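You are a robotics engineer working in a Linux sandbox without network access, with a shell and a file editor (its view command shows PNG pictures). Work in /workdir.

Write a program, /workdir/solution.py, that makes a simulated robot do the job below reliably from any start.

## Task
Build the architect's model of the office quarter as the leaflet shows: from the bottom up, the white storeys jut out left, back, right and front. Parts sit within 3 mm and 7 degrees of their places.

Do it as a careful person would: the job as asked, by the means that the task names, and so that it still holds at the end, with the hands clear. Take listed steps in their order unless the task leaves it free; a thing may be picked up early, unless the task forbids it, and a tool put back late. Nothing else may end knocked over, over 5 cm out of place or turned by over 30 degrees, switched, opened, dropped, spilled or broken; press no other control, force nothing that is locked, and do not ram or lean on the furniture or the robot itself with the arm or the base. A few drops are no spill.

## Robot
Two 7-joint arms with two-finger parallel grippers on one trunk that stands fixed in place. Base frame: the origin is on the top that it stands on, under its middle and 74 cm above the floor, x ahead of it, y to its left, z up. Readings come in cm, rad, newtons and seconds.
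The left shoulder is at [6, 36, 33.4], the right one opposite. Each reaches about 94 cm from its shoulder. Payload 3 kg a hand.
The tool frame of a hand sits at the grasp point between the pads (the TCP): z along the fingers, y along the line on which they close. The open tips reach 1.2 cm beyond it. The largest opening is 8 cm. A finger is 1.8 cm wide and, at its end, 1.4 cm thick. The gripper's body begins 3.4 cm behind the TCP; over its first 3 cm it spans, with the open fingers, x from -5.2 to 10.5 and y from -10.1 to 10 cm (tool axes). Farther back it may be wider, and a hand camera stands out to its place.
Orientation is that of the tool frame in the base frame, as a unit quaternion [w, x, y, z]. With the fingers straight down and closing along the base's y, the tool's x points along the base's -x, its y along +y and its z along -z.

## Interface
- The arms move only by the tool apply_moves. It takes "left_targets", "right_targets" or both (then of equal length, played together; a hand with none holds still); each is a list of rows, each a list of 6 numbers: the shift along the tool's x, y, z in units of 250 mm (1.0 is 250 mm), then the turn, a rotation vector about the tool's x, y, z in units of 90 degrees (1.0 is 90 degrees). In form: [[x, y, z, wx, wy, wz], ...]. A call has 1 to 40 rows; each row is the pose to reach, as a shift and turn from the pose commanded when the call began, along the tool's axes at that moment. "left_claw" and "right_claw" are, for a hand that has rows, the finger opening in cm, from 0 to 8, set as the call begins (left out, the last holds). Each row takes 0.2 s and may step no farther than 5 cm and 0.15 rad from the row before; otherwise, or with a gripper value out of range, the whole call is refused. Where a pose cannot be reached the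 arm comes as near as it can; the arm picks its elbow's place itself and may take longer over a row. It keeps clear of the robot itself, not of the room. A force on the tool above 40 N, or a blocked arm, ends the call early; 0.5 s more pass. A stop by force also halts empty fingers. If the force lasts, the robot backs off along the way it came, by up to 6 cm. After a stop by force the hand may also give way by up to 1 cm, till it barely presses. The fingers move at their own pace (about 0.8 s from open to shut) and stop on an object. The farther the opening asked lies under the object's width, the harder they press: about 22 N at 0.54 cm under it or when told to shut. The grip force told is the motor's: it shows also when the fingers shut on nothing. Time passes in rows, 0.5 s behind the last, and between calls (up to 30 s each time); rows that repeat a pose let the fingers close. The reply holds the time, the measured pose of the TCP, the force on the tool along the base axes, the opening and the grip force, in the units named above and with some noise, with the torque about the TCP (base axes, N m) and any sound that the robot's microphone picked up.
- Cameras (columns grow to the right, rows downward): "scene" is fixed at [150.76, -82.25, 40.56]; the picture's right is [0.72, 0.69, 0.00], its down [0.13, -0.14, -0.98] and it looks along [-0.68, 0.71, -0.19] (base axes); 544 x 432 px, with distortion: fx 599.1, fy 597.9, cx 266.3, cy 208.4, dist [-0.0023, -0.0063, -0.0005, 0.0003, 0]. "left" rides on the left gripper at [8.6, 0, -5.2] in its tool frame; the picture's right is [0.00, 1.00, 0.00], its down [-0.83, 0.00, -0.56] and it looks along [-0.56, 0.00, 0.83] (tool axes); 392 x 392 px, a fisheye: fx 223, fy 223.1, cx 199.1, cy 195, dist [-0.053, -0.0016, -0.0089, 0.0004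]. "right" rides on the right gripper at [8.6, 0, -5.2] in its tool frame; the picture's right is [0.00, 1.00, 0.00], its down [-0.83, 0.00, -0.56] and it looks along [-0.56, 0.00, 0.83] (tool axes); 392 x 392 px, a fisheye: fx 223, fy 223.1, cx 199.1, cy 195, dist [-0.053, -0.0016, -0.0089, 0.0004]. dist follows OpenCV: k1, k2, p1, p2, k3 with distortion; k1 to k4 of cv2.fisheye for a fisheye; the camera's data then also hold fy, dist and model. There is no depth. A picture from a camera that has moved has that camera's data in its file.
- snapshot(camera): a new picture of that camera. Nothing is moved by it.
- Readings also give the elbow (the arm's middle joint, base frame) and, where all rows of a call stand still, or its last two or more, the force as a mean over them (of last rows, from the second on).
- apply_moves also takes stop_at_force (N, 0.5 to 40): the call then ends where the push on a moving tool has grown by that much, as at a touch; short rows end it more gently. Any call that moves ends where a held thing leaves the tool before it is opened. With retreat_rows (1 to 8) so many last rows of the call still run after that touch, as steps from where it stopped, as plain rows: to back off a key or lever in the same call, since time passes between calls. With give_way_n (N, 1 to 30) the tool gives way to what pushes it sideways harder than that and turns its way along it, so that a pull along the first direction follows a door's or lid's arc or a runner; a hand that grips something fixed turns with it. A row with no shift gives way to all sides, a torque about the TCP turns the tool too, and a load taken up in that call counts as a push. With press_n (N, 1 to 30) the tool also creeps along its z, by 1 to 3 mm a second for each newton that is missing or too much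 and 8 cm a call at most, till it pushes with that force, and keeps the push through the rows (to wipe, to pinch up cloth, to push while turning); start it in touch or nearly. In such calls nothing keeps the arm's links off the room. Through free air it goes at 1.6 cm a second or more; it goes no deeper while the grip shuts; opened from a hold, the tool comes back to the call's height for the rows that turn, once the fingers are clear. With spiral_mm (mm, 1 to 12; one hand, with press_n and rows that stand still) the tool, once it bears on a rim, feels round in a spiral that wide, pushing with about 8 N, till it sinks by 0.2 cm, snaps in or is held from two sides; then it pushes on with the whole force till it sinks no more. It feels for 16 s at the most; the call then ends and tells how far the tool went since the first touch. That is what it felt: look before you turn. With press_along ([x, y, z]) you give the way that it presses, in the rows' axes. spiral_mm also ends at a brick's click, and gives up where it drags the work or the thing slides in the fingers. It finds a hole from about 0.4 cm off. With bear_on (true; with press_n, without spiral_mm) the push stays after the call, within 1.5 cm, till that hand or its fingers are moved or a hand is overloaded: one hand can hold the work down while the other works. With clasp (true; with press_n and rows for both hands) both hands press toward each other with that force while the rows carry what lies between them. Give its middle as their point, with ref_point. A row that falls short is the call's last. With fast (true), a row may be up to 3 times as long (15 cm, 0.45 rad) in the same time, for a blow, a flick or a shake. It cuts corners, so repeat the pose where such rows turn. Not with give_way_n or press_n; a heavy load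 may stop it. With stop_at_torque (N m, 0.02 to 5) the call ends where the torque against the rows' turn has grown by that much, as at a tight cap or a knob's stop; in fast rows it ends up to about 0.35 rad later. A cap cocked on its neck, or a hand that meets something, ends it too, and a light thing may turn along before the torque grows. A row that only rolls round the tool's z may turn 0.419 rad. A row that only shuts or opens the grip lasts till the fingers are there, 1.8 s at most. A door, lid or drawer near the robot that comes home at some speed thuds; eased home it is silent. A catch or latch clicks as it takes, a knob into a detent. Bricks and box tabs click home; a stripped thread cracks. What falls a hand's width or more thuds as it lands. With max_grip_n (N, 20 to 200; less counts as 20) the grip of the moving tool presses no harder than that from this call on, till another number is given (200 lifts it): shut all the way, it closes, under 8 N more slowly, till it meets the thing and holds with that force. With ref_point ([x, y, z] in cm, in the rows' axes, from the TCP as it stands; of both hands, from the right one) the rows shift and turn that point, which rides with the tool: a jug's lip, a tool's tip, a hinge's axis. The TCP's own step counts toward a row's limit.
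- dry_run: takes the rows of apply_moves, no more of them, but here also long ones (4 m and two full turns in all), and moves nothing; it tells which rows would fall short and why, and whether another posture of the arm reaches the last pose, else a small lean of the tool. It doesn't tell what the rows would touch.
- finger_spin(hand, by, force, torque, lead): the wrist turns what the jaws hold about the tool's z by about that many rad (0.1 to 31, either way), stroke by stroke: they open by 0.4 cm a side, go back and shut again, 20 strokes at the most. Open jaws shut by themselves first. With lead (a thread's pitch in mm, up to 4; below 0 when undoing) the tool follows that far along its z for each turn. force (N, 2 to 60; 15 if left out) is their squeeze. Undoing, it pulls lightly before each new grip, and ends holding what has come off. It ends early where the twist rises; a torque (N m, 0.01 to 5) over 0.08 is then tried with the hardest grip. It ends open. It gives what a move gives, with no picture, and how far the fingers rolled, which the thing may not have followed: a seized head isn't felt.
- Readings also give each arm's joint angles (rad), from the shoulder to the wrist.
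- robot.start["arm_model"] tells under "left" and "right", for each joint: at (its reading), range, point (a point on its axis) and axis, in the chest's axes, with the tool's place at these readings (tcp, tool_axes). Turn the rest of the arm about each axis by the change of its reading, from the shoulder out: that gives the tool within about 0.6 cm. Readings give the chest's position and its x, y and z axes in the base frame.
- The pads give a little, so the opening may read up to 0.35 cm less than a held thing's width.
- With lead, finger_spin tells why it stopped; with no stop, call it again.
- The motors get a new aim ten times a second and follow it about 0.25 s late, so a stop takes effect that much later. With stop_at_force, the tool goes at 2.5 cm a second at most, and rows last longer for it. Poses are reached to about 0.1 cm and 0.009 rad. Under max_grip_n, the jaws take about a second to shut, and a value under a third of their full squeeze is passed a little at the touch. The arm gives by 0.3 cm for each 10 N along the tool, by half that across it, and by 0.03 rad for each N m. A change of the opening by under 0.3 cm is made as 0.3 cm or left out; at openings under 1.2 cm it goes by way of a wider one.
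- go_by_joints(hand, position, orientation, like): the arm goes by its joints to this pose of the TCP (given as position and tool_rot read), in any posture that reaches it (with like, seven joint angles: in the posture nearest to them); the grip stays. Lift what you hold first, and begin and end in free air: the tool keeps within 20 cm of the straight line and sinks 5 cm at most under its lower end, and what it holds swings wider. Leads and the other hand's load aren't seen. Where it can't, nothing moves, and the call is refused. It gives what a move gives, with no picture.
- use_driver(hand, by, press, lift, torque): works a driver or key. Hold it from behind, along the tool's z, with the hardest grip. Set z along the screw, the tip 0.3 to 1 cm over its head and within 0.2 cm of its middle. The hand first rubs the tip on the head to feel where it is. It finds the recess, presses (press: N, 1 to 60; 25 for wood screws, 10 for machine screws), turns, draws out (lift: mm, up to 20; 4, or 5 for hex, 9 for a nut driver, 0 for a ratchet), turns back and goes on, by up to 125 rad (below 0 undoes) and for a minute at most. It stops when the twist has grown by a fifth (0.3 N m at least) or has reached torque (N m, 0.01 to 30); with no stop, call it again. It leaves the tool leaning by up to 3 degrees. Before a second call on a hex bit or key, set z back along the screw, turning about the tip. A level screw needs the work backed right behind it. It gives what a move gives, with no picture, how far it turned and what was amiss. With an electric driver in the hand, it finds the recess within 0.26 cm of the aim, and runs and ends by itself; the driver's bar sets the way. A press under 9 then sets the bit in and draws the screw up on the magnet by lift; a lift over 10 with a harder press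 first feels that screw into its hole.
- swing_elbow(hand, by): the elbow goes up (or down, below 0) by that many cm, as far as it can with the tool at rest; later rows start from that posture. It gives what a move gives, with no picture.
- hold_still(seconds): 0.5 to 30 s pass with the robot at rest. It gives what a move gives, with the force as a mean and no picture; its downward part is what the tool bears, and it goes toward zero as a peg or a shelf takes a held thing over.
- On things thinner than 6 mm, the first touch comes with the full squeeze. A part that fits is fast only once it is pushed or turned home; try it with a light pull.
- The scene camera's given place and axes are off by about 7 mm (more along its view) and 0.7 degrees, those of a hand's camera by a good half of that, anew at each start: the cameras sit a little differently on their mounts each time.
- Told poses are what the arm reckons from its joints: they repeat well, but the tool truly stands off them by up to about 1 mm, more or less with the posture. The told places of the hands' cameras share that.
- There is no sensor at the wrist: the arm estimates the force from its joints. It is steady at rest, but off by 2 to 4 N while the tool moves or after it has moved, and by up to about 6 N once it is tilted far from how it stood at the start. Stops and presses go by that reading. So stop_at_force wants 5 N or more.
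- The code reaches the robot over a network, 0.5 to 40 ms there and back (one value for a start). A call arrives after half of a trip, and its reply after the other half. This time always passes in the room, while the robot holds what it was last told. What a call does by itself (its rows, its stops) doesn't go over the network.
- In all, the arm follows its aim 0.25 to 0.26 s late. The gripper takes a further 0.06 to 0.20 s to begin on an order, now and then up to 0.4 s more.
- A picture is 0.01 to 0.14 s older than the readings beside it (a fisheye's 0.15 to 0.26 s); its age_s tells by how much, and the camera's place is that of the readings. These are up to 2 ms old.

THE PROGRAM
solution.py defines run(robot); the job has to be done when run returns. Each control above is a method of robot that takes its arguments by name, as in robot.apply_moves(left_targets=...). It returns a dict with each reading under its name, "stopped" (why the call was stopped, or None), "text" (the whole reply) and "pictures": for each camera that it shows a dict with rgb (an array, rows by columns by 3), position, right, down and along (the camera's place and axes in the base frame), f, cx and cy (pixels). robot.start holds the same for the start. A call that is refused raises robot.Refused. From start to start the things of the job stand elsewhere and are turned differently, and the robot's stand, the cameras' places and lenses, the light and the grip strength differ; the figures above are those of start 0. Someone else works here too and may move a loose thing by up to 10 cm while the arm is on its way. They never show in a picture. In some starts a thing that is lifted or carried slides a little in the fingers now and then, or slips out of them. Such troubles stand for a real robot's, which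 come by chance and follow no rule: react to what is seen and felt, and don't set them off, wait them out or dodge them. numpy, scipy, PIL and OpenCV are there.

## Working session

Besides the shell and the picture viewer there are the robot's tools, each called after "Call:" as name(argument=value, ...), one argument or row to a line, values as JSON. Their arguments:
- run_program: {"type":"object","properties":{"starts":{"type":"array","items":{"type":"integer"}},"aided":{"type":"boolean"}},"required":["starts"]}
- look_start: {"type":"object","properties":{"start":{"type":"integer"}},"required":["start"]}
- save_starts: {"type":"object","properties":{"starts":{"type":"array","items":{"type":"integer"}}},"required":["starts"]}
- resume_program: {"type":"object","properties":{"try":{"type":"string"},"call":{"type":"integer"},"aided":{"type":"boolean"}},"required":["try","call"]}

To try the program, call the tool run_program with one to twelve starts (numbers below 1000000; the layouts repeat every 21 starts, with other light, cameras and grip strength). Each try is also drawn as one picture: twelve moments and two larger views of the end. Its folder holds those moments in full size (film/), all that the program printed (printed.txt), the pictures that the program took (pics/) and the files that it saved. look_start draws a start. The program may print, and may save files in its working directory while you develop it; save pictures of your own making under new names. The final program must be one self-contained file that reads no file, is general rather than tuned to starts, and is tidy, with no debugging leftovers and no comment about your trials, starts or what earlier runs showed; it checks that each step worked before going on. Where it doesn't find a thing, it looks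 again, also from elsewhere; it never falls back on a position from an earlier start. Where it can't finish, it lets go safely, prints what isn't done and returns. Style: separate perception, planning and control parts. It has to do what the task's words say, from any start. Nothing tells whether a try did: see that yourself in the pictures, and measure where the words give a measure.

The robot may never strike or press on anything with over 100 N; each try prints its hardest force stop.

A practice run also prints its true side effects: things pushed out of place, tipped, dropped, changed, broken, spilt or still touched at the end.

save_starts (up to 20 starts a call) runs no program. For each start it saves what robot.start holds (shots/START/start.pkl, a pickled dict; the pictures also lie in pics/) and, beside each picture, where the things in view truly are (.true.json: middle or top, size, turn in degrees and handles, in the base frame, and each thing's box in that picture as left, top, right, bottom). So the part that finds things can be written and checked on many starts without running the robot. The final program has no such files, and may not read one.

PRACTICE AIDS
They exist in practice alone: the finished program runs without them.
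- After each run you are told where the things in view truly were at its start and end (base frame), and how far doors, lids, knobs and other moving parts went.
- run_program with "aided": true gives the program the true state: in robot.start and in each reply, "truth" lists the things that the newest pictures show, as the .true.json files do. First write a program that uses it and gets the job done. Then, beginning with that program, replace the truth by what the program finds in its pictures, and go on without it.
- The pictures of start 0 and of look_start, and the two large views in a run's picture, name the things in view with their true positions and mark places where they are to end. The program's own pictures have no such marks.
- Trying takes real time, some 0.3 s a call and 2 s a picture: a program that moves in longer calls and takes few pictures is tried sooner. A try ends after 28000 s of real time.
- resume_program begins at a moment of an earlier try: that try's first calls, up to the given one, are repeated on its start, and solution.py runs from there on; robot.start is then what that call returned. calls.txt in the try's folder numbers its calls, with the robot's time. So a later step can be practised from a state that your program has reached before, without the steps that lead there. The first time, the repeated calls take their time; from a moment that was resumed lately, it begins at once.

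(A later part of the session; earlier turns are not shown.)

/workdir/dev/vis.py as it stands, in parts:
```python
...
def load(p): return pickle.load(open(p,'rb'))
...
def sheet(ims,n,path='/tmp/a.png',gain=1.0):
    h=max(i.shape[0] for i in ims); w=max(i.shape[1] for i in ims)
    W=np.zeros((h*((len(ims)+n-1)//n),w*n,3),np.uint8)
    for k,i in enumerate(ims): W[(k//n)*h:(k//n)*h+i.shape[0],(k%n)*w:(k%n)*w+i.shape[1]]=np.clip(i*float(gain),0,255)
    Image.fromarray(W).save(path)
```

```bash
cd /workdir; cat src/3_perception.py
```

```text
# ======================================================================================
# Perception
# ======================================================================================

# The hand camera as built, in the tool frame; its columns are right, down and along.
CAMERA_MOUNT = pose((8.6, 0, -5.2), turn(EY, -34.25) @ turn(EZ, 90))
TONE_AXES = np.array([[1 / 3, 1 / 3, 1 / 3], [0.5, 0, -0.5], [-0.5, 1, -0.5]], np.float32)
PAINT_TONES = np.array(list(PAINTS.values()))
PAINT_SPREADS = np.c_[np.full(len(PAINTS), 0.5),
                      0.13 + 0.15 * np.hypot(PAINT_TONES[:, 1], PAINT_TONES[:, 2]),
                      0.04 + 0.2 * np.hypot(PAINT_TONES[:, 1], PAINT_TONES[:, 2])]


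def colour_tones(rgb):
    """Brightness, warmth and greenness on a log scale, where a change of light is only a shift."""
    return np.log(np.asarray(rgb, np.float32) + 8) @ TONE_AXES.T


def paint_match(tones, paints):
    """How well tones agree with paints, from 0 to 1."""
    return np.exp(-0.5 * np.sum(((tones - PAINT_TONES[paints]) / PAINT_SPREADS[paints]) ** 2, -1))


def finger_solids(opening, margin=0.0):
    """The two fingers in the tool frame, each as pad, slanted shank and root."""
    solids = []
    for side in (-1, 1):
        def layer(z, inner, outer, half):
            return [(x * (half + margin), side * (opening / 2 + y), z)
                    for x in (-1, 1) for y in (inner, outer + margin)]
        solids.append(Solid(layer(1.22 + margin, 0, 1.42, 0.9) + layer(-0.6 - margin, 0, 1.5, 0.92)))
        solids.append(Solid(layer(-0.5, 0.9 - margin, 1.5, 0.95) + layer(-2.2, 1.3 - margin, 2.62, 1.05)))
        solids.append(Solid(layer(-2.1, 1.0 - margin, 2.62, 1.05) + layer(-3.5, 1.0 - margin, 2.62, 1.05)))
    return solids


class Camera:
    """What is learned about a hand's camera: its true seat on the mount and its white."""

    def __init__(self):
        self.correction = np.eye(4)
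        self.white = None


class View:
    """One picture of a hand camera, with its lens and the hand's own outline."""

    def __init__(self, picture, camera, tool, opening):
        self.camera, self.tool = camera, tool
        self.rgb = cv2.GaussianBlur(picture["rgb"].astype(np.float32), (0, 0), 0.6)
        self.raw_tones = colour_tones(cv2.GaussianBlur(self.rgb, (0, 0), 0.5))
        self.focal = np.array([picture["f"], picture["fy"]])
        self.middle = np.array([picture["cx"], picture["cy"]])
        self.distortion = np.asarray(picture["dist"], float)
        axes = Rotation.from_matrix(np.c_[picture["right"], picture["down"], picture["along"]]).as_matrix()
        self.told = pose(picture["position"], axes)
        own = finger_solids(opening, 0.12) + [Solid.box((-2.6, -10.3, -10), (2.6, 10.3, -3.25))]
        self.blockers = [solid.placed(tool) for solid in own]
        if camera.white is None:
            pixels = self.raw_tones[40:250, 60:330].reshape(-1, 3)
            camera.white = np.median(pixels[pixels[:, 0] > np.percentile(pixels[:, 0], 80)], axis=0)

    @property
    def frame(self):
        return self.told @ self.camera.correction

    @property
    def eye(self):
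        return self.frame[:3, 3]

    def project(self, points):
        frame = self.frame
        local = (points - frame[:3, 3]) @ frame[:3, :3]
        off_axis = np.hypot(local[..., 0], local[..., 1]) + 1e-9
        angle = np.arctan2(off_axis, local[..., 2]).clip(0, 1.3)
        square, k = angle * angle, self.distortion
        bent = angle * (1 + square * (k[0] + square * (k[1] + square * (k[2] + square * k[3]))))
        return self.middle + self.focal * local[..., :2] * (bent / off_axis)[..., None]

    def covers(self, pixels, margin=4):
        size = np.array(self.rgb.shape[1::-1]) - 1
        inside = np.all((pixels > margin) & (pixels < size - margin), axis=-1)
        return inside & (np.linalg.norm((pixels - self.middle) / self.focal, axis=-1) < 0.96 - margin / self.focal[0])

    def sees(self, points, solids=()):
        seen = self.covers(self.project(points))
        if seen.any():
            eye, middle = self.eye, points.mean(0)
            spread, ray = np.linalg.norm(points - middle, axis=1).max(), middle - eye
            solids = [*self.blockers, *solids]
            offsets = np.array([solid.centre for solid in solids]) - eye
            aside = np.linalg.norm(offsets - np.clip(offsets @ ray / (ray @ ray), 0, 1)[:, None] * ray, axis=1)
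            for solid, gap in zip(solids, aside):
                if gap < solid.radius + spread:
                    seen &= ~solid.hides(eye, points)
        return seen

    @staticmethod
    def sample(image, pixels):
        pixels = pixels.astype(np.float32)
        return cv2.remap(image, pixels[..., 0], pixels[..., 1], cv2.INTER_LINEAR, borderMode=cv2.BORDER_REPLICATE)

    def tones(self, pixels):
        return self.sample(self.raw_tones, pixels) - self.camera.white


def outline_samples(shape, eye):
    """Samples along the outlines of a shape's rounded solids, as seen from an eye in its frame."""
    rows = []
    for corners, paint, weight in shape.outlines:
        middle = corners.mean(0)
        ahead = unit(middle - eye)
        basis = rotation_onto(EZ, ahead)
        local = (corners - eye) @ basis
        flat = (local[:, :2] / local[:, 2:] * np.linalg.norm(middle - eye)).astype(np.float32)
        loop = cv2.convexHull(flat, returnPoints=False)[:, 0]
        loop = np.r_[loop, loop[0]]
        arc = np.r_[0, np.cumsum(np.linalg.norm(np.diff(flat[loop], axis=0), axis=1))]
        count = max(6, int(arc[-1] / shape.spacing))
        at = (np.arange(count) + 0.5) * arc[-1] / count
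        points, before, after = (np.stack([np.interp((at + step) % arc[-1], arc, corners[loop, axis])
                                           for axis in range(3)], 1) for step in (0, -0.06, 0.06))
        tangents = unit(after - before)
        inward = unit(np.cross(tangents, points - eye))
        inward *= 2 * np.sum(inward * (middle - points), 1, keepdims=True)
        free = ~shape.buried(points - 0.06 * unit(inward), 0.0)
        paints = np.tile([paint, UNKNOWN_PAINT], (count, 1))
        rows.append([column[free] for column in
                     (points, tangents, np.stack([inward, inward], 1), paints, np.full(count, weight))])
    return rows


def edge_samples(shape, eye):
    """Points, tangents, face vectors, paints and weights of the edges that face an eye in the shape's frame."""
    facing = np.einsum("nfk,nk->nf", shape.edge_normals, eye - shape.edge_points) > 0
    paints = np.where(facing, shape.edge_paints, UNKNOWN_PAINT)
    shown = facing.any(1)
    rows = [[column[shown] for column in
             (shape.edge_points, shape.edge_tangents, shape.edge_across, paints, shape.edge_weights)]]
    columns = [np.concatenate(column) for column in zip(*rows, *outline_samples(shape, eye))]
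    lifted = columns[0] + 0.05 * unit(eye - columns[0])
    clear = ~np.any([solid.hides(eye, lifted) for solid in shape.solids], axis=0)
    return [column[clear] for column in columns]


# Edge samples matched in a picture: pixels per cm across the edge, how far off the edge was found
# (pixels), how clear it was (0 to 1) and how much the sample counts.
Matches = namedtuple("Matches", "points gradients offsets clarity weights")


def match_edges(shape, frame, view, solids, reach):
    """Looks across each visible edge of the shape, up to reach pixels, for the picture's edge."""
    points, tangents, across, paints, weights = edge_samples(shape, transform(inverse(frame), view.eye))
    points = transform(frame, points)
    seen = view.sees(points, solids) if len(points) else np.zeros(0, bool)
    if seen.sum() < 3:
        return None
    points, paints, weights = points[seen], paints[seen], weights[seen]
    tangents, across = tangents[seen] @ frame[:3, :3].T, across[seen] @ frame[:3, :3].T
    pixels = view.project(points)
    jacobian = (view.project(points[:, None] + 0.01 * np.eye(3)) - pixels[:, None]) / 0.01
    run = np.einsum("nk,nkp->np", tangents, jacobian)
    weights = weights * np.clip(np.linalg.norm(run, axis=1) * shape.spacing / 2.5, 0, 1)
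    run = unit(run)
    normal = run[:, ::-1] * [1, -1]
    gradients = np.einsum("nkp,np->nk", jacobian, normal)
    widths = np.einsum("nfk,nk->nf", across, gradients)
    known = paints != UNKNOWN_PAINT
    weights = weights * np.clip(np.where(known, np.abs(widths), 9).min(1) / 2 - 0.4, 0.15, 1)
    weights = weights * np.where(paints[:, 0] == paints[:, 1], 0.3, 1)

    steps = np.arange(-reach - 2, reach + 3)
    line = pixels[:, None] + steps[:, None] * normal[:, None]
    profile = sum(view.sample(view.rgb, line + shift * run[:, None]) for shift in (-1.0, 0.0, 1.0)) / 3
    slope = np.linalg.norm(profile[:, 2:] - profile[:, :-2], axis=2)
    contrast = slope / (0.03 * profile[:, 1:-1].sum(2) + 5)
    before, here, after = slope[:, :-2], slope[:, 1:-1], slope[:, 2:]
    clarity = (contrast ** 2 / (contrast ** 2 + 1))[:, 1:-1] * ((here >= before) & (here > after))
    tones = view.tones(line)
    for face in range(2):
        beside = np.where((widths[:, face] > 0)[:, None, None], tones[:, 4:], tones[:, :-4])
        beyond = np.where((widths[:, face] > 0)[:, None, None], tones[:, :-4], tones[:, 4:])
        inner, outer = (paint_match(side, paints[:, face, None]) for side in (beside, beyond))
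        agreement = (0.15 + 0.85 * np.sqrt(inner)) * np.clip(1 + inner - outer, 0.3, 1)
        clarity = clarity * np.where(known[:, face, None], agreement, 1) ** (1 / known.sum(1))[:, None]
    best = np.argmax(clarity * np.exp(-0.5 * (steps[2:-2] / (0.6 * reach)) ** 2), axis=1)
    rows = np.arange(len(best))
    before, here, after = before[rows, best], here[rows, best], after[rows, best]
    offsets = steps[2:-2][best] + np.clip(0.5 * (after - before) / (2 * here - before - after + 1e-6), -0.5, 0.5)
    return Matches(points, gradients, offsets, clarity[rows, best], weights)


def twist_rows(matches, centre):
    return np.c_[matches.gradients, np.cross(matches.points - centre, matches.gradients)]


def robust_weights(matches, residuals, scale):
    return matches.weights * matches.clarity / (1 + (residuals / scale) ** 2) ** 2 / (2 * scale) ** 2


def belief(shift, spin, axes=np.eye(3)):
    """The information matrix of a pose known to shift (cm) and spin (degrees), each per axis or for all."""
    basis = np.kron(np.eye(2), axes)
    spreads = np.r_[np.broadcast_to(shift, 3), np.radians(np.broadcast_to(spin, 3))]
    return basis @ np.diag(spreads ** -2.0) @ basis.T


Fit = namedtuple("Fit", "frame score edges colour seen information")


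def judge(shape, frame, views, solids):
    """How much of the shape's edges and paints the views show at this pose, and how much they could."""
    found = possible = painted = spots = 0.0
    for view in views:
        matches = match_edges(shape, frame, view, solids, 2)
        if matches is None:
            continue
        found += np.sum(matches.weights * matches.clarity * np.exp(-0.5 * (matches.offsets / 0.9) ** 2))
        possible += matches.weights.sum()
        eye = transform(inverse(frame), view.eye)
        facing = np.sum(shape.spot_normals * unit(eye - shape.spot_points), 1).clip(0)
        facing *= ~np.any([solid.hides(eye, shape.spot_points) for solid in shape.solids], axis=0)
        points = transform(frame, shape.spot_points)
        facing *= view.sees(points, solids)
        painted += facing @ paint_match(view.tones(view.project(points)[None])[0], shape.spot_paints) ** 0.5
        spots += facing.sum()
    edges, colour = found / (possible + 2), painted / (spots + 1e-6)
    return Fit(frame, edges * np.sqrt(colour), edges, colour, possible, None)


def fit(shape, frame, views, solids, prior, reaches=(6, 4, 3, 2, 2), expected=None):
    """Moves a shape's pose onto the edges in the views, held by a prior about the expected pose."""
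    expected = frame if expected is None else expected
    information = prior
    for reach in reaches:
        found = [m for m in (match_edges(shape, frame, view, solids, reach) for view in views) if m is not None]
        if not found:
            break
        matches = Matches(*(np.concatenate(column) for column in zip(*found)))
        centre = transform(frame, shape.centre)
        rows, pull = twist_rows(matches, centre), twist_between(frame, expected, shape.centre)
        twist = np.zeros(6)
        for scale in np.geomspace(reach, reach / 3.5, 4):
            weighted = rows.T * robust_weights(matches, matches.offsets - rows @ twist, scale)
            information = weighted @ rows + prior
            twist = np.linalg.solve(information, weighted @ matches.offsets + prior @ pull)
        frame = twisted(frame, twist, centre)
    return judge(shape, frame, views, solids)._replace(information=information)


def calibrate(plinth, views, solids):
    """Finds each camera's seat on its mount, and the plinth's pose, from views of the plinth.

    Each view may stand off by a little on its own, as the arm's told poses do.
    """
    cameras = list(dict.fromkeys(view.camera for view in views))
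    size = 6 + 6 * len(cameras) + 3 * len(views)
    prior = np.diag(np.r_[np.diag(belief((5, 5, 0.1), (0.1, 0.1, 10))),
                          np.tile(np.diag(belief(0.4, 0.5)), len(cameras)), np.full(3 * len(views), 0.04 ** -2)])
    total = np.zeros(size)
    for reach in (9, 7, 5, 3, 2, 2):
        found = []
        for index, view in enumerate(views):
            matches = match_edges(PLINTH, shifted(plinth, total[size - 3 * (index + 1):][:3]), view, solids, reach)
            if matches is None:
                continue
            rows = np.zeros((len(matches.points), size))
            rows[:, :6] = twist_rows(matches, plinth[:3, 3])
            first = 6 + 6 * cameras.index(view.camera)
            rows[:, first:first + 6] = -twist_rows(matches, view.eye) @ np.kron(np.eye(2), view.frame[:3, :3])
            rows[:, size - 3 * (index + 1):][:, :3] = matches.gradients
            found.append((*matches, rows))
        *columns, rows = (np.concatenate(column) for column in zip(*found))
        matches, step = Matches(*columns), np.zeros(size)
        for scale in np.geomspace(reach, reach / 3.5, 4):
            weighted = rows.T * robust_weights(matches, matches.offsets - rows @ step, scale)
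            step = np.linalg.solve(weighted @ rows + prior, weighted @ matches.offsets - prior @ total)
        total += step
        plinth = twisted(plinth, step[:6], plinth[:3, 3])
        for index, camera in enumerate(cameras):
            camera.correction = camera.correction @ twisted(np.eye(4), step[6 + 6 * index:][:6], np.zeros(3))
    return plinth, total, matches
```

```bash
cd /workdir; cat dev/data.py dev/base.py dev/vis.py dev/t_cal.py; cat dev/build.sh; cat solution.py | tail -80
```

```text
import sys,glob,os,time,pickle,numpy as np
sys.path.insert(0,'/workdir/dev')
from core import *
import vis
from base import qR
np.set_printoptions(precision=3,suppress=True,linewidth=170)
def mkview(f,cams,mode='tool'):
    d=vis.load(f); st=d['state']; p=d['pic']
    h=min(('left','right'),key=lambda h:abs(np.linalg.norm(p['position']-st[h+'_position'])-10.05))
    tool=pose(st[h+'_position'],qR(st[h+'_tool_rot']))
    v=View(p,cams[h],tool,st[h+'_opening']); v.name=os.path.basename(f)[:-4]; v.hand=h; v.truth=d.get('truth'); v.pic=p
    if mode=='tool': v.told=pose(tool[:3,3]+v.told[:3,:3]@CAMERA_MOUNT[:3,:3].T@CAMERA_MOUNT[:3,3],v.told[:3,:3])
    return v
def overlay(view,items,k=3,box=None,gain=1.2,solids=()):
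    im=np.clip(vis.up(view.pic['rgb'],k)*gain,0,255).astype(np.uint8)
    for shape,frame in items:
        m=match_edges(shape,frame,view,solids,2)
        if m is None: continue
        for p,c,o,w in zip(view.project(m.points),m.clarity,m.offsets,m.weights):
            col=(0,255,0) if c>.3 and abs(o)<.7 else (255,255,0) if c>.3 else (255,0,0)
            cv2.circle(im,tuple(np.round(((p+.5)*k-.5)*4).astype(int)),5 if w>.4 else 2,col,-1,cv2.LINE_AA,2)
    if box is not None:
        c=view.project(np.array([box[0]]))[0]; r=box[1]
        x0,y0=(np.clip(c-r,0,392-2*r)*k).astype(int); im=im[y0:y0+2*r*k,x0:x0+2*r*k]
    return im
def survey(s,run='008'):
    cams={'left':Camera(),'right':Camera()}
    D=f'/workdir/runs/{run}_start{s}/'
    V=[mkview(f,cams) for f in sorted(glob.glob(D+'*_cal*.pkl'))+sorted(glob.glob(D+'*_over.pkl'))+sorted(glob.glob(D+'*_grid*.pkl'))]
    T={}
    for v in V:
        for t in v.truth: T[(t['name'],tuple(t['centre']))]=t
    T=list(T.values())
    t=[t for t in T if t['name']=='site plinth'][0]
    P=pose(t['centre'][:2]+[.9],turn(EZ,t['yaw']))
    P,tot,m=calibrate(P,V[:10]+[v for v in V if v.name[-5:] in('grid0','grid1')],[])
    return V,T,P,cams
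def edge_report(shape,obs,minn=8):
    G={}
    for fr,v,sol in obs:
        m=match_edges(shape,fr,v,sol,3)
        if m is None: continue
        loc=transform(inverse(fr),m.points); g=m.gradients@fr[:3,:3]
        for p,gg,o,c,w in zip(loc,g,m.offsets,m.clarity,m.weights):
            if c<.3 or w<.25 or not len(shape.edge_points): continue
            d=np.linalg.norm(shape.edge_points-p,axis=1); i=d.argmin()
            if d[i]>1e-4: continue
            t=shape.edge_tangents[i]
            if abs(t).max()<.9999 or abs(unit(shape.edge_across[i,0])).max()<.9999: continue
            ax=np.argmax(abs(t)); key=('xyz'[ax],)+tuple(np.delete(p,ax).round(2))+(list(PAINTS)[shape.edge_paints[i,0]],)
            G.setdefault(key,[]).append(np.r_[np.delete(gg,ax),o])
    for k,r in sorted(G.items()):
        r=np.array(r)
        if len(r)<minn: continue
        w=np.ones(len(r))
        for _ in range(5):
            x=np.linalg.solve((r[:,:2].T*w)@r[:,:2]+np.eye(2)*100,(r[:,:2].T*w)@r[:,2]); w=1/(1+((r[:,2]-r[:,:2]@x)/.4)**2)
        print('  along',k[0],'at',float(k[1]),float(k[2]),k[3],'n',len(r),'corr',x)
import numpy as np, pickle, time
from scipy.spatial.transform import Rotation as Rot
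def qR(q): return Rot.from_quat([q[1],q[2],q[3],q[0]]).as_matrix()
def Rq(R):
    q=Rot.from_matrix(R).as_quat(); return [q[3],q[0],q[1],q[2]]
DOWN=np.diag([-1.,1,-1])
def Rz(a): return Rot.from_euler('z',a,degrees=True).as_matrix()
def Ry(a): return Rot.from_euler('y',a,degrees=True).as_matrix()
def Rx(a): return Rot.from_euler('x',a,degrees=True).as_matrix()
class Bot:
    def __init__(s,robot):
        s.r=robot; s.last=robot.start; s.n=0
    def pose(s,h): return np.array(s.last[h+'_position'],float), qR(s.last[h+'_tool_rot'])
    def move(s,h,p,R=None,step=4.5,**kw):
        while True:
            p0,R0=s.pose(h)
            if R is None: R=R0
            d=R0.T@(np.array(p,float)-p0); w=Rot.from_matrix(R0.T@R).as_rotvec()
            n=int(max(1,np.ceil(np.linalg.norm(d)/step),np.ceil(np.linalg.norm(w)/0.14)))
            rows=[list(map(float,np.r_[d/25*(i+1)/n,w/(np.pi/2)*(i+1)/n])) for i in range(n)]
            s.last=s.r.apply_moves(**{h+'_targets':rows[:40]},**kw)
            if n<=40 or s.last['stopped']: return s.last
    def snap(s,c,name=None):
        r=s.r.snapshot(camera=c)
        pic=r['pictures'][c]
        d=dict(pic=pic,truth=r.get('truth'),state={k:v for k,v in s.last.items() if k not in('pictures','truth','arm_model')})
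        pickle.dump(d,open(f'{name or "s%03d"%s.n}.pkl','wb')); s.n+=1
        return r
def lookR(cam,target,upish):
    a=np.array(target,float)-cam; a/=np.linalg.norm(a)
    r=np.cross(upish,a); r/=np.linalg.norm(r); d=np.cross(a,r)
    C=np.array([[0,1,0],[-.8264,0,-.5631],[-.5631,0,.8264]]).T
    return np.c_[r,d,a]@C.T
import numpy as np, pickle, cv2, glob, json
from PIL import Image
def load(p): return pickle.load(open(p,'rb'))
def project(pic,P):
    P=np.asarray(P,float); d=P-pic['position']
    x=d@pic['right']; y=d@pic['down']; z=d@pic['along']; k=pic['dist']
    if pic['model']=='fisheye':
        r=np.hypot(x,y)+1e-12; t=np.arctan2(r,z); t2=t*t
        td=t*(1+t2*(k[0]+t2*(k[1]+t2*(k[2]+t2*k[3]))))
        u,v=td*x/r,td*y/r
    else:
        a,b=x/z,y/z; r2=a*a+b*b; s=1+r2*(k[0]+r2*(k[1]+r2*k[4]))
        u=a*s+2*k[2]*a*b+k[3]*(r2+2*a*a); v=b*s+k[2]*(r2+2*b*b)+2*k[3]*a*b
    return np.stack([pic['cx']+pic['f']*u,pic['cy']+pic['fy']*v],-1)
def ray(pic,uv):
    uv=np.asarray(uv,float); a=(uv[...,0]-pic['cx'])/pic['f']; b=(uv[...,1]-pic['cy'])/pic['fy']; k=pic['dist']
    if pic['model']=='fisheye':
        td=np.hypot(a,b)+1e-12; t=td.copy()
        for _ in range(10):
            t2=t*t; t=td/(1+t2*(k[0]+t2*(k[1]+t2*(k[2]+t2*k[3]))))
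        x,y,z=np.sin(t)*a/td,np.sin(t)*b/td,np.cos(t)
    else:
        x,y,z=a,b,np.ones_like(a)
    d=x[...,None]*pic['right']+y[...,None]*pic['down']+z[...,None]*pic['along']
    return d/np.linalg.norm(d,axis=-1,keepdims=True)
def onz(pic,uv,z):
    d=ray(pic,uv); return pic['position']+d*((z-pic['position'][2])/d[...,2])[...,None]
def tri(obs):
    A=np.zeros((3,3));b=np.zeros(3)
    for pic,uv in obs:
        d=ray(pic,np.array([uv]))[0]; M=np.eye(3)-np.outer(d,d); A+=M;b+=M@pic['position']
    return np.linalg.solve(A,b)
def plane(pic,o,ex,ey,w,h,res):
    u,v=np.meshgrid(np.arange(int(w/res))*res,np.arange(int(h/res))*res)
    P=np.array(o)+u[...,None]*np.array(ex)+v[...,None]*np.array(ey)
    uv=project(pic,P).astype(np.float32)
    return cv2.remap(pic['rgb'],uv[...,0],uv[...,1],cv2.INTER_CUBIC)
def up(im,k): return cv2.resize(im,None,fx=k,fy=k,interpolation=cv2.INTER_CUBIC)
def sheet(ims,n,path='/tmp/a.png',gain=1.0):
    h=max(i.shape[0] for i in ims); w=max(i.shape[1] for i in ims)
    W=np.zeros((h*((len(ims)+n-1)//n),w*n,3),np.uint8)
    for k,i in enumerate(ims): W[(k//n)*h:(k//n)*h+i.shape[0],(k%n)*w:(k%n)*w+i.shape[1]]=np.clip(i*float(gain),0,255)
    Image.fromarray(W).save(path)
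from data import *
for s in (0,7,8,10,15,16):
  for mode in ('cam','tool'):
    cams={'left':Camera(),'right':Camera()}
    V=[mkview(f,cams,mode) for f in sorted(glob.glob(f'/workdir/runs/008_start{s}/*_cal*.pkl'))+sorted(glob.glob(f'/workdir/runs/008_start{s}/*_over.pkl'))+sorted(glob.glob(f'/workdir/runs/008_start{s}/*_grid[01].pkl'))]
    t=[t for t in V[0].truth if t['name']=='site plinth'][0]
    P=pose(t['centre'][:2]+[.9],turn(EZ,t['yaw'])); t0=time.time()
    P,tot,m=calibrate(P,V,[])
    g=m.clarity>.4; off=tot[18:].reshape(-1,3)[::-1]
    print(s,mode,'%.1fs'%(time.time()-t0),tot[:3],np.degrees(tot[3:6]),'L',tot[6:9],np.degrees(tot[9:12]),'R',tot[12:15],np.degrees(tot[15:18]),'mad %.3f'%np.median(abs(m.offsets[g])),'off',off.std(0))
    if s==0 and mode=='cam': vis.sheet([overlay(V[0],[(PLINTH,shifted(P,off[0]))]),overlay(V[5],[(PLINTH,shifted(P,off[5]))])],2)
#!/bin/bash
cd /workdir; cat src/[1-9]_*.py > dev/core.py
import numpy as np, pickle, time
from scipy.spatial.transform import Rotation as Rot
def qR(q): return Rot.from_quat([q[1],q[2],q[3],q[0]]).as_matrix()
def Rq(R):
    q=Rot.from_matrix(R).as_quat(); return [q[3],q[0],q[1],q[2]]
DOWN=np.diag([-1.,1,-1])
def Rz(a): return Rot.from_euler('z',a,degrees=True).as_matrix()
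def Ry(a): return Rot.from_euler('y',a,degrees=True).as_matrix()
def Rx(a): return Rot.from_euler('x',a,degrees=True).as_matrix()
class Bot:
    def __init__(s,robot):
        s.r=robot; s.last=robot.start; s.n=0
    def pose(s,h): return np.array(s.last[h+'_position'],float), qR(s.last[h+'_tool_rot'])
    def move(s,h,p,R=None,step=4.5,**kw):
        while True:
            p0,R0=s.pose(h)
            if R is None: R=R0
            d=R0.T@(np.array(p,float)-p0); w=Rot.from_matrix(R0.T@R).as_rotvec()
            n=int(max(1,np.ceil(np.linalg.norm(d)/step),np.ceil(np.linalg.norm(w)/0.14)))
            rows=[list(map(float,np.r_[d/25*(i+1)/n,w/(np.pi/2)*(i+1)/n])) for i in range(n)]
            s.last=s.r.apply_moves(**{h+'_targets':rows[:40]},**kw)
            if n<=40 or s.last['stopped']: return s.last
    def snap(s,c,name=None):
        r=s.r.snapshot(camera=c)
        pic=r['pictures'][c]
        d=dict(pic=pic,truth=r.get('truth'),state={k:v for k,v in s.last.items() if k not in('pictures','truth','arm_model')})
        pickle.dump(d,open(f'{name or "s%03d"%s.n}.pkl','wb')); s.n+=1
        return r
def lookR(cam,target,upish):
    a=np.array(target,float)-cam; a/=np.linalg.norm(a)
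    r=np.cross(upish,a); r/=np.linalg.norm(r); d=np.cross(a,r)
    C=np.array([[0,1,0],[-.8264,0,-.5631],[-.5631,0,.8264]]).T
    return np.c_[r,d,a]@C.T
def run(robot):
    b=Bot(robot); t0=time.time()
    PARK={'left':[30,52,40],'right':[30,-42,38]}
    def view(h,cam,yaw,tilt,name):
        R=Rz(yaw)@Ry(tilt)@DOWN
        p=np.array(cam,float)-R@[8.6,0,-5.2]
        R0=b.pose(h)[1]; y0=np.degrees(np.arctan2(-R0[0,1],R0[1,1]))
        if abs(yaw-y0)>100: b.move(h,(p+b.pose(h)[0])/2,Rz((yaw+y0)/2)@Ry(tilt)@DOWN)
        r=b.move(h,p,R); b.last=robot.hold_still(seconds=.5)
        if r['stopped'] or np.linalg.norm(p-r[h+'_position'])>.3: print(name,r['stopped'],r[h+'_position'])
        b.snap(h,name)
    b.move('right',[45,-40,36]); b.move('right',PARK['right'])
    for h,s in (('left',1),('right',-1)):
        if s<0: b.move(h,[50,-25,38])
        view(h,[50,12+s*10,42],0,22,h+'_over')
        for k,(yaw,dx,dy,tilt) in enumerate(((0,-5,0,10),(-90,0,6,10),(-170,8,0,10),(80,0,-6,10))):
            if k==3: b.move(h,[52,12,24],Rz(-s*90)@DOWN); b.move(h,[52,12,24],DOWN)
            view(h,[49+dx,12+dy*s,24],yaw*s,tilt,h+'_cal%d'%k)
        k=0
        for j,y in enumerate((12,28,44) if s>0 else (-4,-20)):
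            for x in (40,54,68)[::1 if j%2==0 else -1]:
                view(h,[x,y,23],0,22,h+'_grid%d'%k); k+=1
        b.move(h,[50,s*42,36],DOWN); b.move(h,PARK[h])
    print(time.time()-t0)
```

View /workdir/start0/pics/000_scene.png

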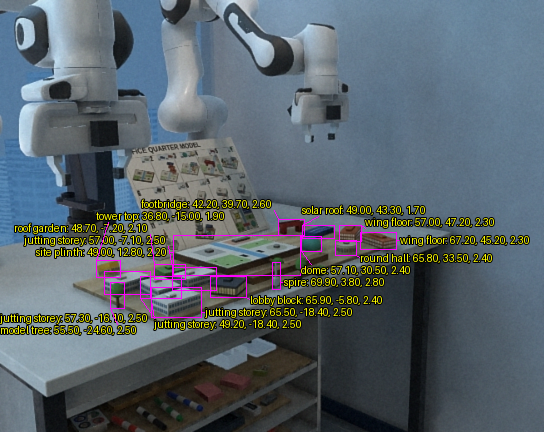

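```bash
cd /workdir/dev; cat ../layouts.txt | cut -c1-900 | head -30; python -c "
import vis,glob
fs=['left_over','left_cal0','left_grid2','left_grid5','left_grid8','right_grid2','right_grid3','right_grid0']
vis.sheet([vis.load('../runs/008_start0/%s.pkl'%f)['pic']['rgb'] for f in fs],4)
print(vis.load('../runs/008_start0/left_over.pkl')['truth'])
"
```

```text
=== start 0 [50.94, 41.8, 28.14] [69.44, -36.03, 28.09] [150.76 -82.25  40.56] 599.1
   site plinth [49.0, 12.8, 2.2] [24.0, 19.0, 2.5] 90.0 0 [0.9, 3.4] 
   lobby block [65.9, -5.8, 2.4] [5.6, 5.6, 2.9] 25.0 0 [0.9, 3.8] 
   jutting storey [65.5, -18.4, 2.5] [7.6, 5.0, 3.1] 90.0 0 [0.9, 4.0] 
   jutting storey [57.3, -16.1, 2.5] [7.6, 5.0, 3.1] -7.0 0 [0.9, 4.0] 
   jutting storey [57.0, -7.1, 2.5] [7.6, 5.0, 3.1] 90.0 0 [0.9, 4.0] 
   jutting storey [49.2, -18.4, 2.5] [7.6, 5.0, 3.1] 93.0 0 [0.9, 4.0] 
   roof garden [48.7, -7.2, 2.1] [5.0, 5.0, 2.3] 82.0 0 [0.9, 3.2] 
   tower top [36.8, -15.0, 1.9] [3.4, 3.4, 2.4] -68.0 21 [0.0, 3.8] 
   spire [69.9, 3.8, 2.8] [1.4, 1.4, 5.6] -36.0 0 [0.0, 5.6] 
   wing floor [67.2, 45.2, 2.3] [9.0, 4.4, 2.7] -16.0 0 [0.9, 3.6] 
   wing floor [57.0, 47.2, 2.3] [9.0, 4.4, 2.7] 115.0 0 [0.9, 3.6] 
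   solar roof [49.0, 43.3, 1.7] [9.0, 4.4, 1.5] 95.0 0 [0.9, 2.4] 
   round hall [65.8, 33.5, 2.4] [5.0, 5.0, 2.9] 160.0 0 [0.9, 3.8] 
   dome [57.1, 30.5, 2.4] [5.0, 5.0, 3.0] 161.0 0 [0.9, 3.9] 
   footbridge [42.2, 39.7, 2.6] [7.2, 2.0, 3.3] 76.0 0 [0.9, 4.2] 
   model tree [55.5, -24.6, 2.5] [2.3, 2.3, 5.0] -163.0 0 [0.0, 5.0] 
=== start 1 [48.95, 32.87, 25.85] [69.41, -35.98, 25.81] [ 178.45 -239.     73.91] 599.1
   site plinth [49.0, 12.8, 2.2] [24.0, 19.0, 2.5] 90.0 0 [0.9, 3.4] 
   lobby block [64.4, -4.2, 2.4] [5.6, 5.6, 2.9] 91.0 0 [0.9, 3.8] 
   jutting storey [67.1, -18.4, 2.5] [7.6, 5.0, 3.1] -136.0 0 [0.9, 4.0] 
   jutting storey [57.5, -18.5, 2.5] [7.6, 5.0, 3.1] -90.0 0 [0.9, 4.0] 
   jutting storey [57.0, -7.1, 2.5] [7.6, 5.0, 3.1] 90.0 0 [0.9, 4.0] 
   jutting storey [48.7, -16.5, 2.5] [7.6, 5.0, 3.1] -158.0 0 [0.9, 4.0] 
   roof garden [47.0, -8.3, 2.1] [5.0, 5.0, 2.3] -107.0 0 [0.9, 3.2] 
   tower top [33.6, -15.7, 1.2] [3.4, 3.4, 2.4] 158.0 0 [0.0, 2.4] 
   spire [60.9, 4.8, 3.7] [1.4, 1.4, 5.6] 81.0 0 [0.9, 6.5] 
   wing floor [65.7, 45.8, 2.3] [9.0, 4.4, 2.7] -99.0 0 [0.9, 3.6] 
   wing floor [57.3, 43.3, 2.3] [9.0, 4.4, 2.7] 86.0 0 [0.9, 3.6] 
   solar roof [48.1, 47.5, 1.7] [9.0, 4.4, 1.5] 63.0 0 [0.9, 2.4] 
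[{'name': 'site plinth', 'centre': [49.0, 12.8, 2.2], 'size': [24.0, 19.0, 2.5], 'yaw': 90.0, 'tilt': 0, 'foot_top_z': [0.9, 3.4]}, {'name': 'lobby block', 'centre': [65.9, -5.8, 2.4], 'size': [5.6, 5.6, 2.9], 'yaw': 25.0, 'tilt': 0, 'foot_top_z': [0.9, 3.8]}, {'name': 'jutting storey', 'centre': [65.5, -18.4, 2.5], 'size': [7.6, 5.0, 3.1], 'yaw': 90.0, 'tilt': 0, 'foot_top_z': [0.9, 4.0]}, {'name': 'jutting storey', 'centre': [57.3, -16.1, 2.5], 'size': [7.6, 5.0, 3.1], 'yaw': -7.0, 'tilt': 0, 'foot_top_z': [0.9, 4.0]}, {'name': 'jutting storey', 'centre': [57.0, -7.1, 2.5], 'size': [7.6, 5.0, 3.1], 'yaw': 90.0, 'tilt': 0, 'foot_top_z': [0.9, 4.0]}, {'name': 'jutting storey', 'centre': [49.2, -18.4, 2.5], 'size': [7.6, 5.0, 3.1], 'yaw': 93.0, 'tilt': 0, 'foot_top_z': [0.9, 4.0]}, {'name': 'roof garden', 'centre': [48.7, -7.2, 2.1], 'size': [5.0, 5.0, 2.3], 'yaw': 82.0, 'tilt': 0, 'foot_top_z': [0.9, 3.2]}, {'name': 'tower top', 'centre': [36.8, -15.0, 1.9], 'size': [3.4, 3.4, 2.4], 'yaw': -68.0, 'tilt': 21, 'foot_top_z': [0.0, 3.8]}, {'name': 'spire', 'centre': [69.9, 3.8, 2.8], 'size': [1.4, 1.4, 5.6], 'yaw': -36.0, 'tilt': 0, 'foot_top_z': [0.0, 5.6]}, {'name': 'wing floor', 'centre': [67.2, 45.2, 2.3], 'size': [9.0, 4.4, 2.7], 'yaw': -16.0, 'tilt': 0, 'foot_top_z': [0.9, 3.6]}, {'name': 'wing floor', 'centre': [57.0, 47.2, 2.3], 'size': [9.0, 4.4, 2.7], 'yaw': 115.0, 'tilt': 0, 'foot_top_z': [0.9, 3.6]}, {'name': 'solar roof', 'centre': [49.0, 43.3, 1.7], 'size': [9.0, 4.4, 1.5], 'yaw': 95.0, 'tilt': 0, 'foot_top_z': [0.9, 2.4]}, {'name': 'round hall', 'centre': [65.8, 33.5, 2.4], 'size': [5.0, 5.0, 2.9], 'yaw': 160.0, 'tilt': 0, 'foot_top_z': [0.9, 3.8]}, {'name': 'dome', 'centre': [57.1, 30.5, 2.4], 'size': [5.0, 5.0, 3.0], 'yaw': 161.0, 'tilt': 0, 'foot_top_z': [0.9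, 3.9]}, {'name': 'footbridge', 'centre': [42.2, 39.7, 2.6], 'size': [7.2, 2.0, 3.3], 'yaw': 76.0, 'tilt': 0, 'foot_top_z': [0.9, 4.2]}, {'name': 'model tree', 'centre': [55.5, -24.6, 2.5], 'size': [2.3, 2.3, 5.0], 'yaw': -163.0, 'tilt': 0, 'foot_top_z': [0.0, 5.0]}]
```

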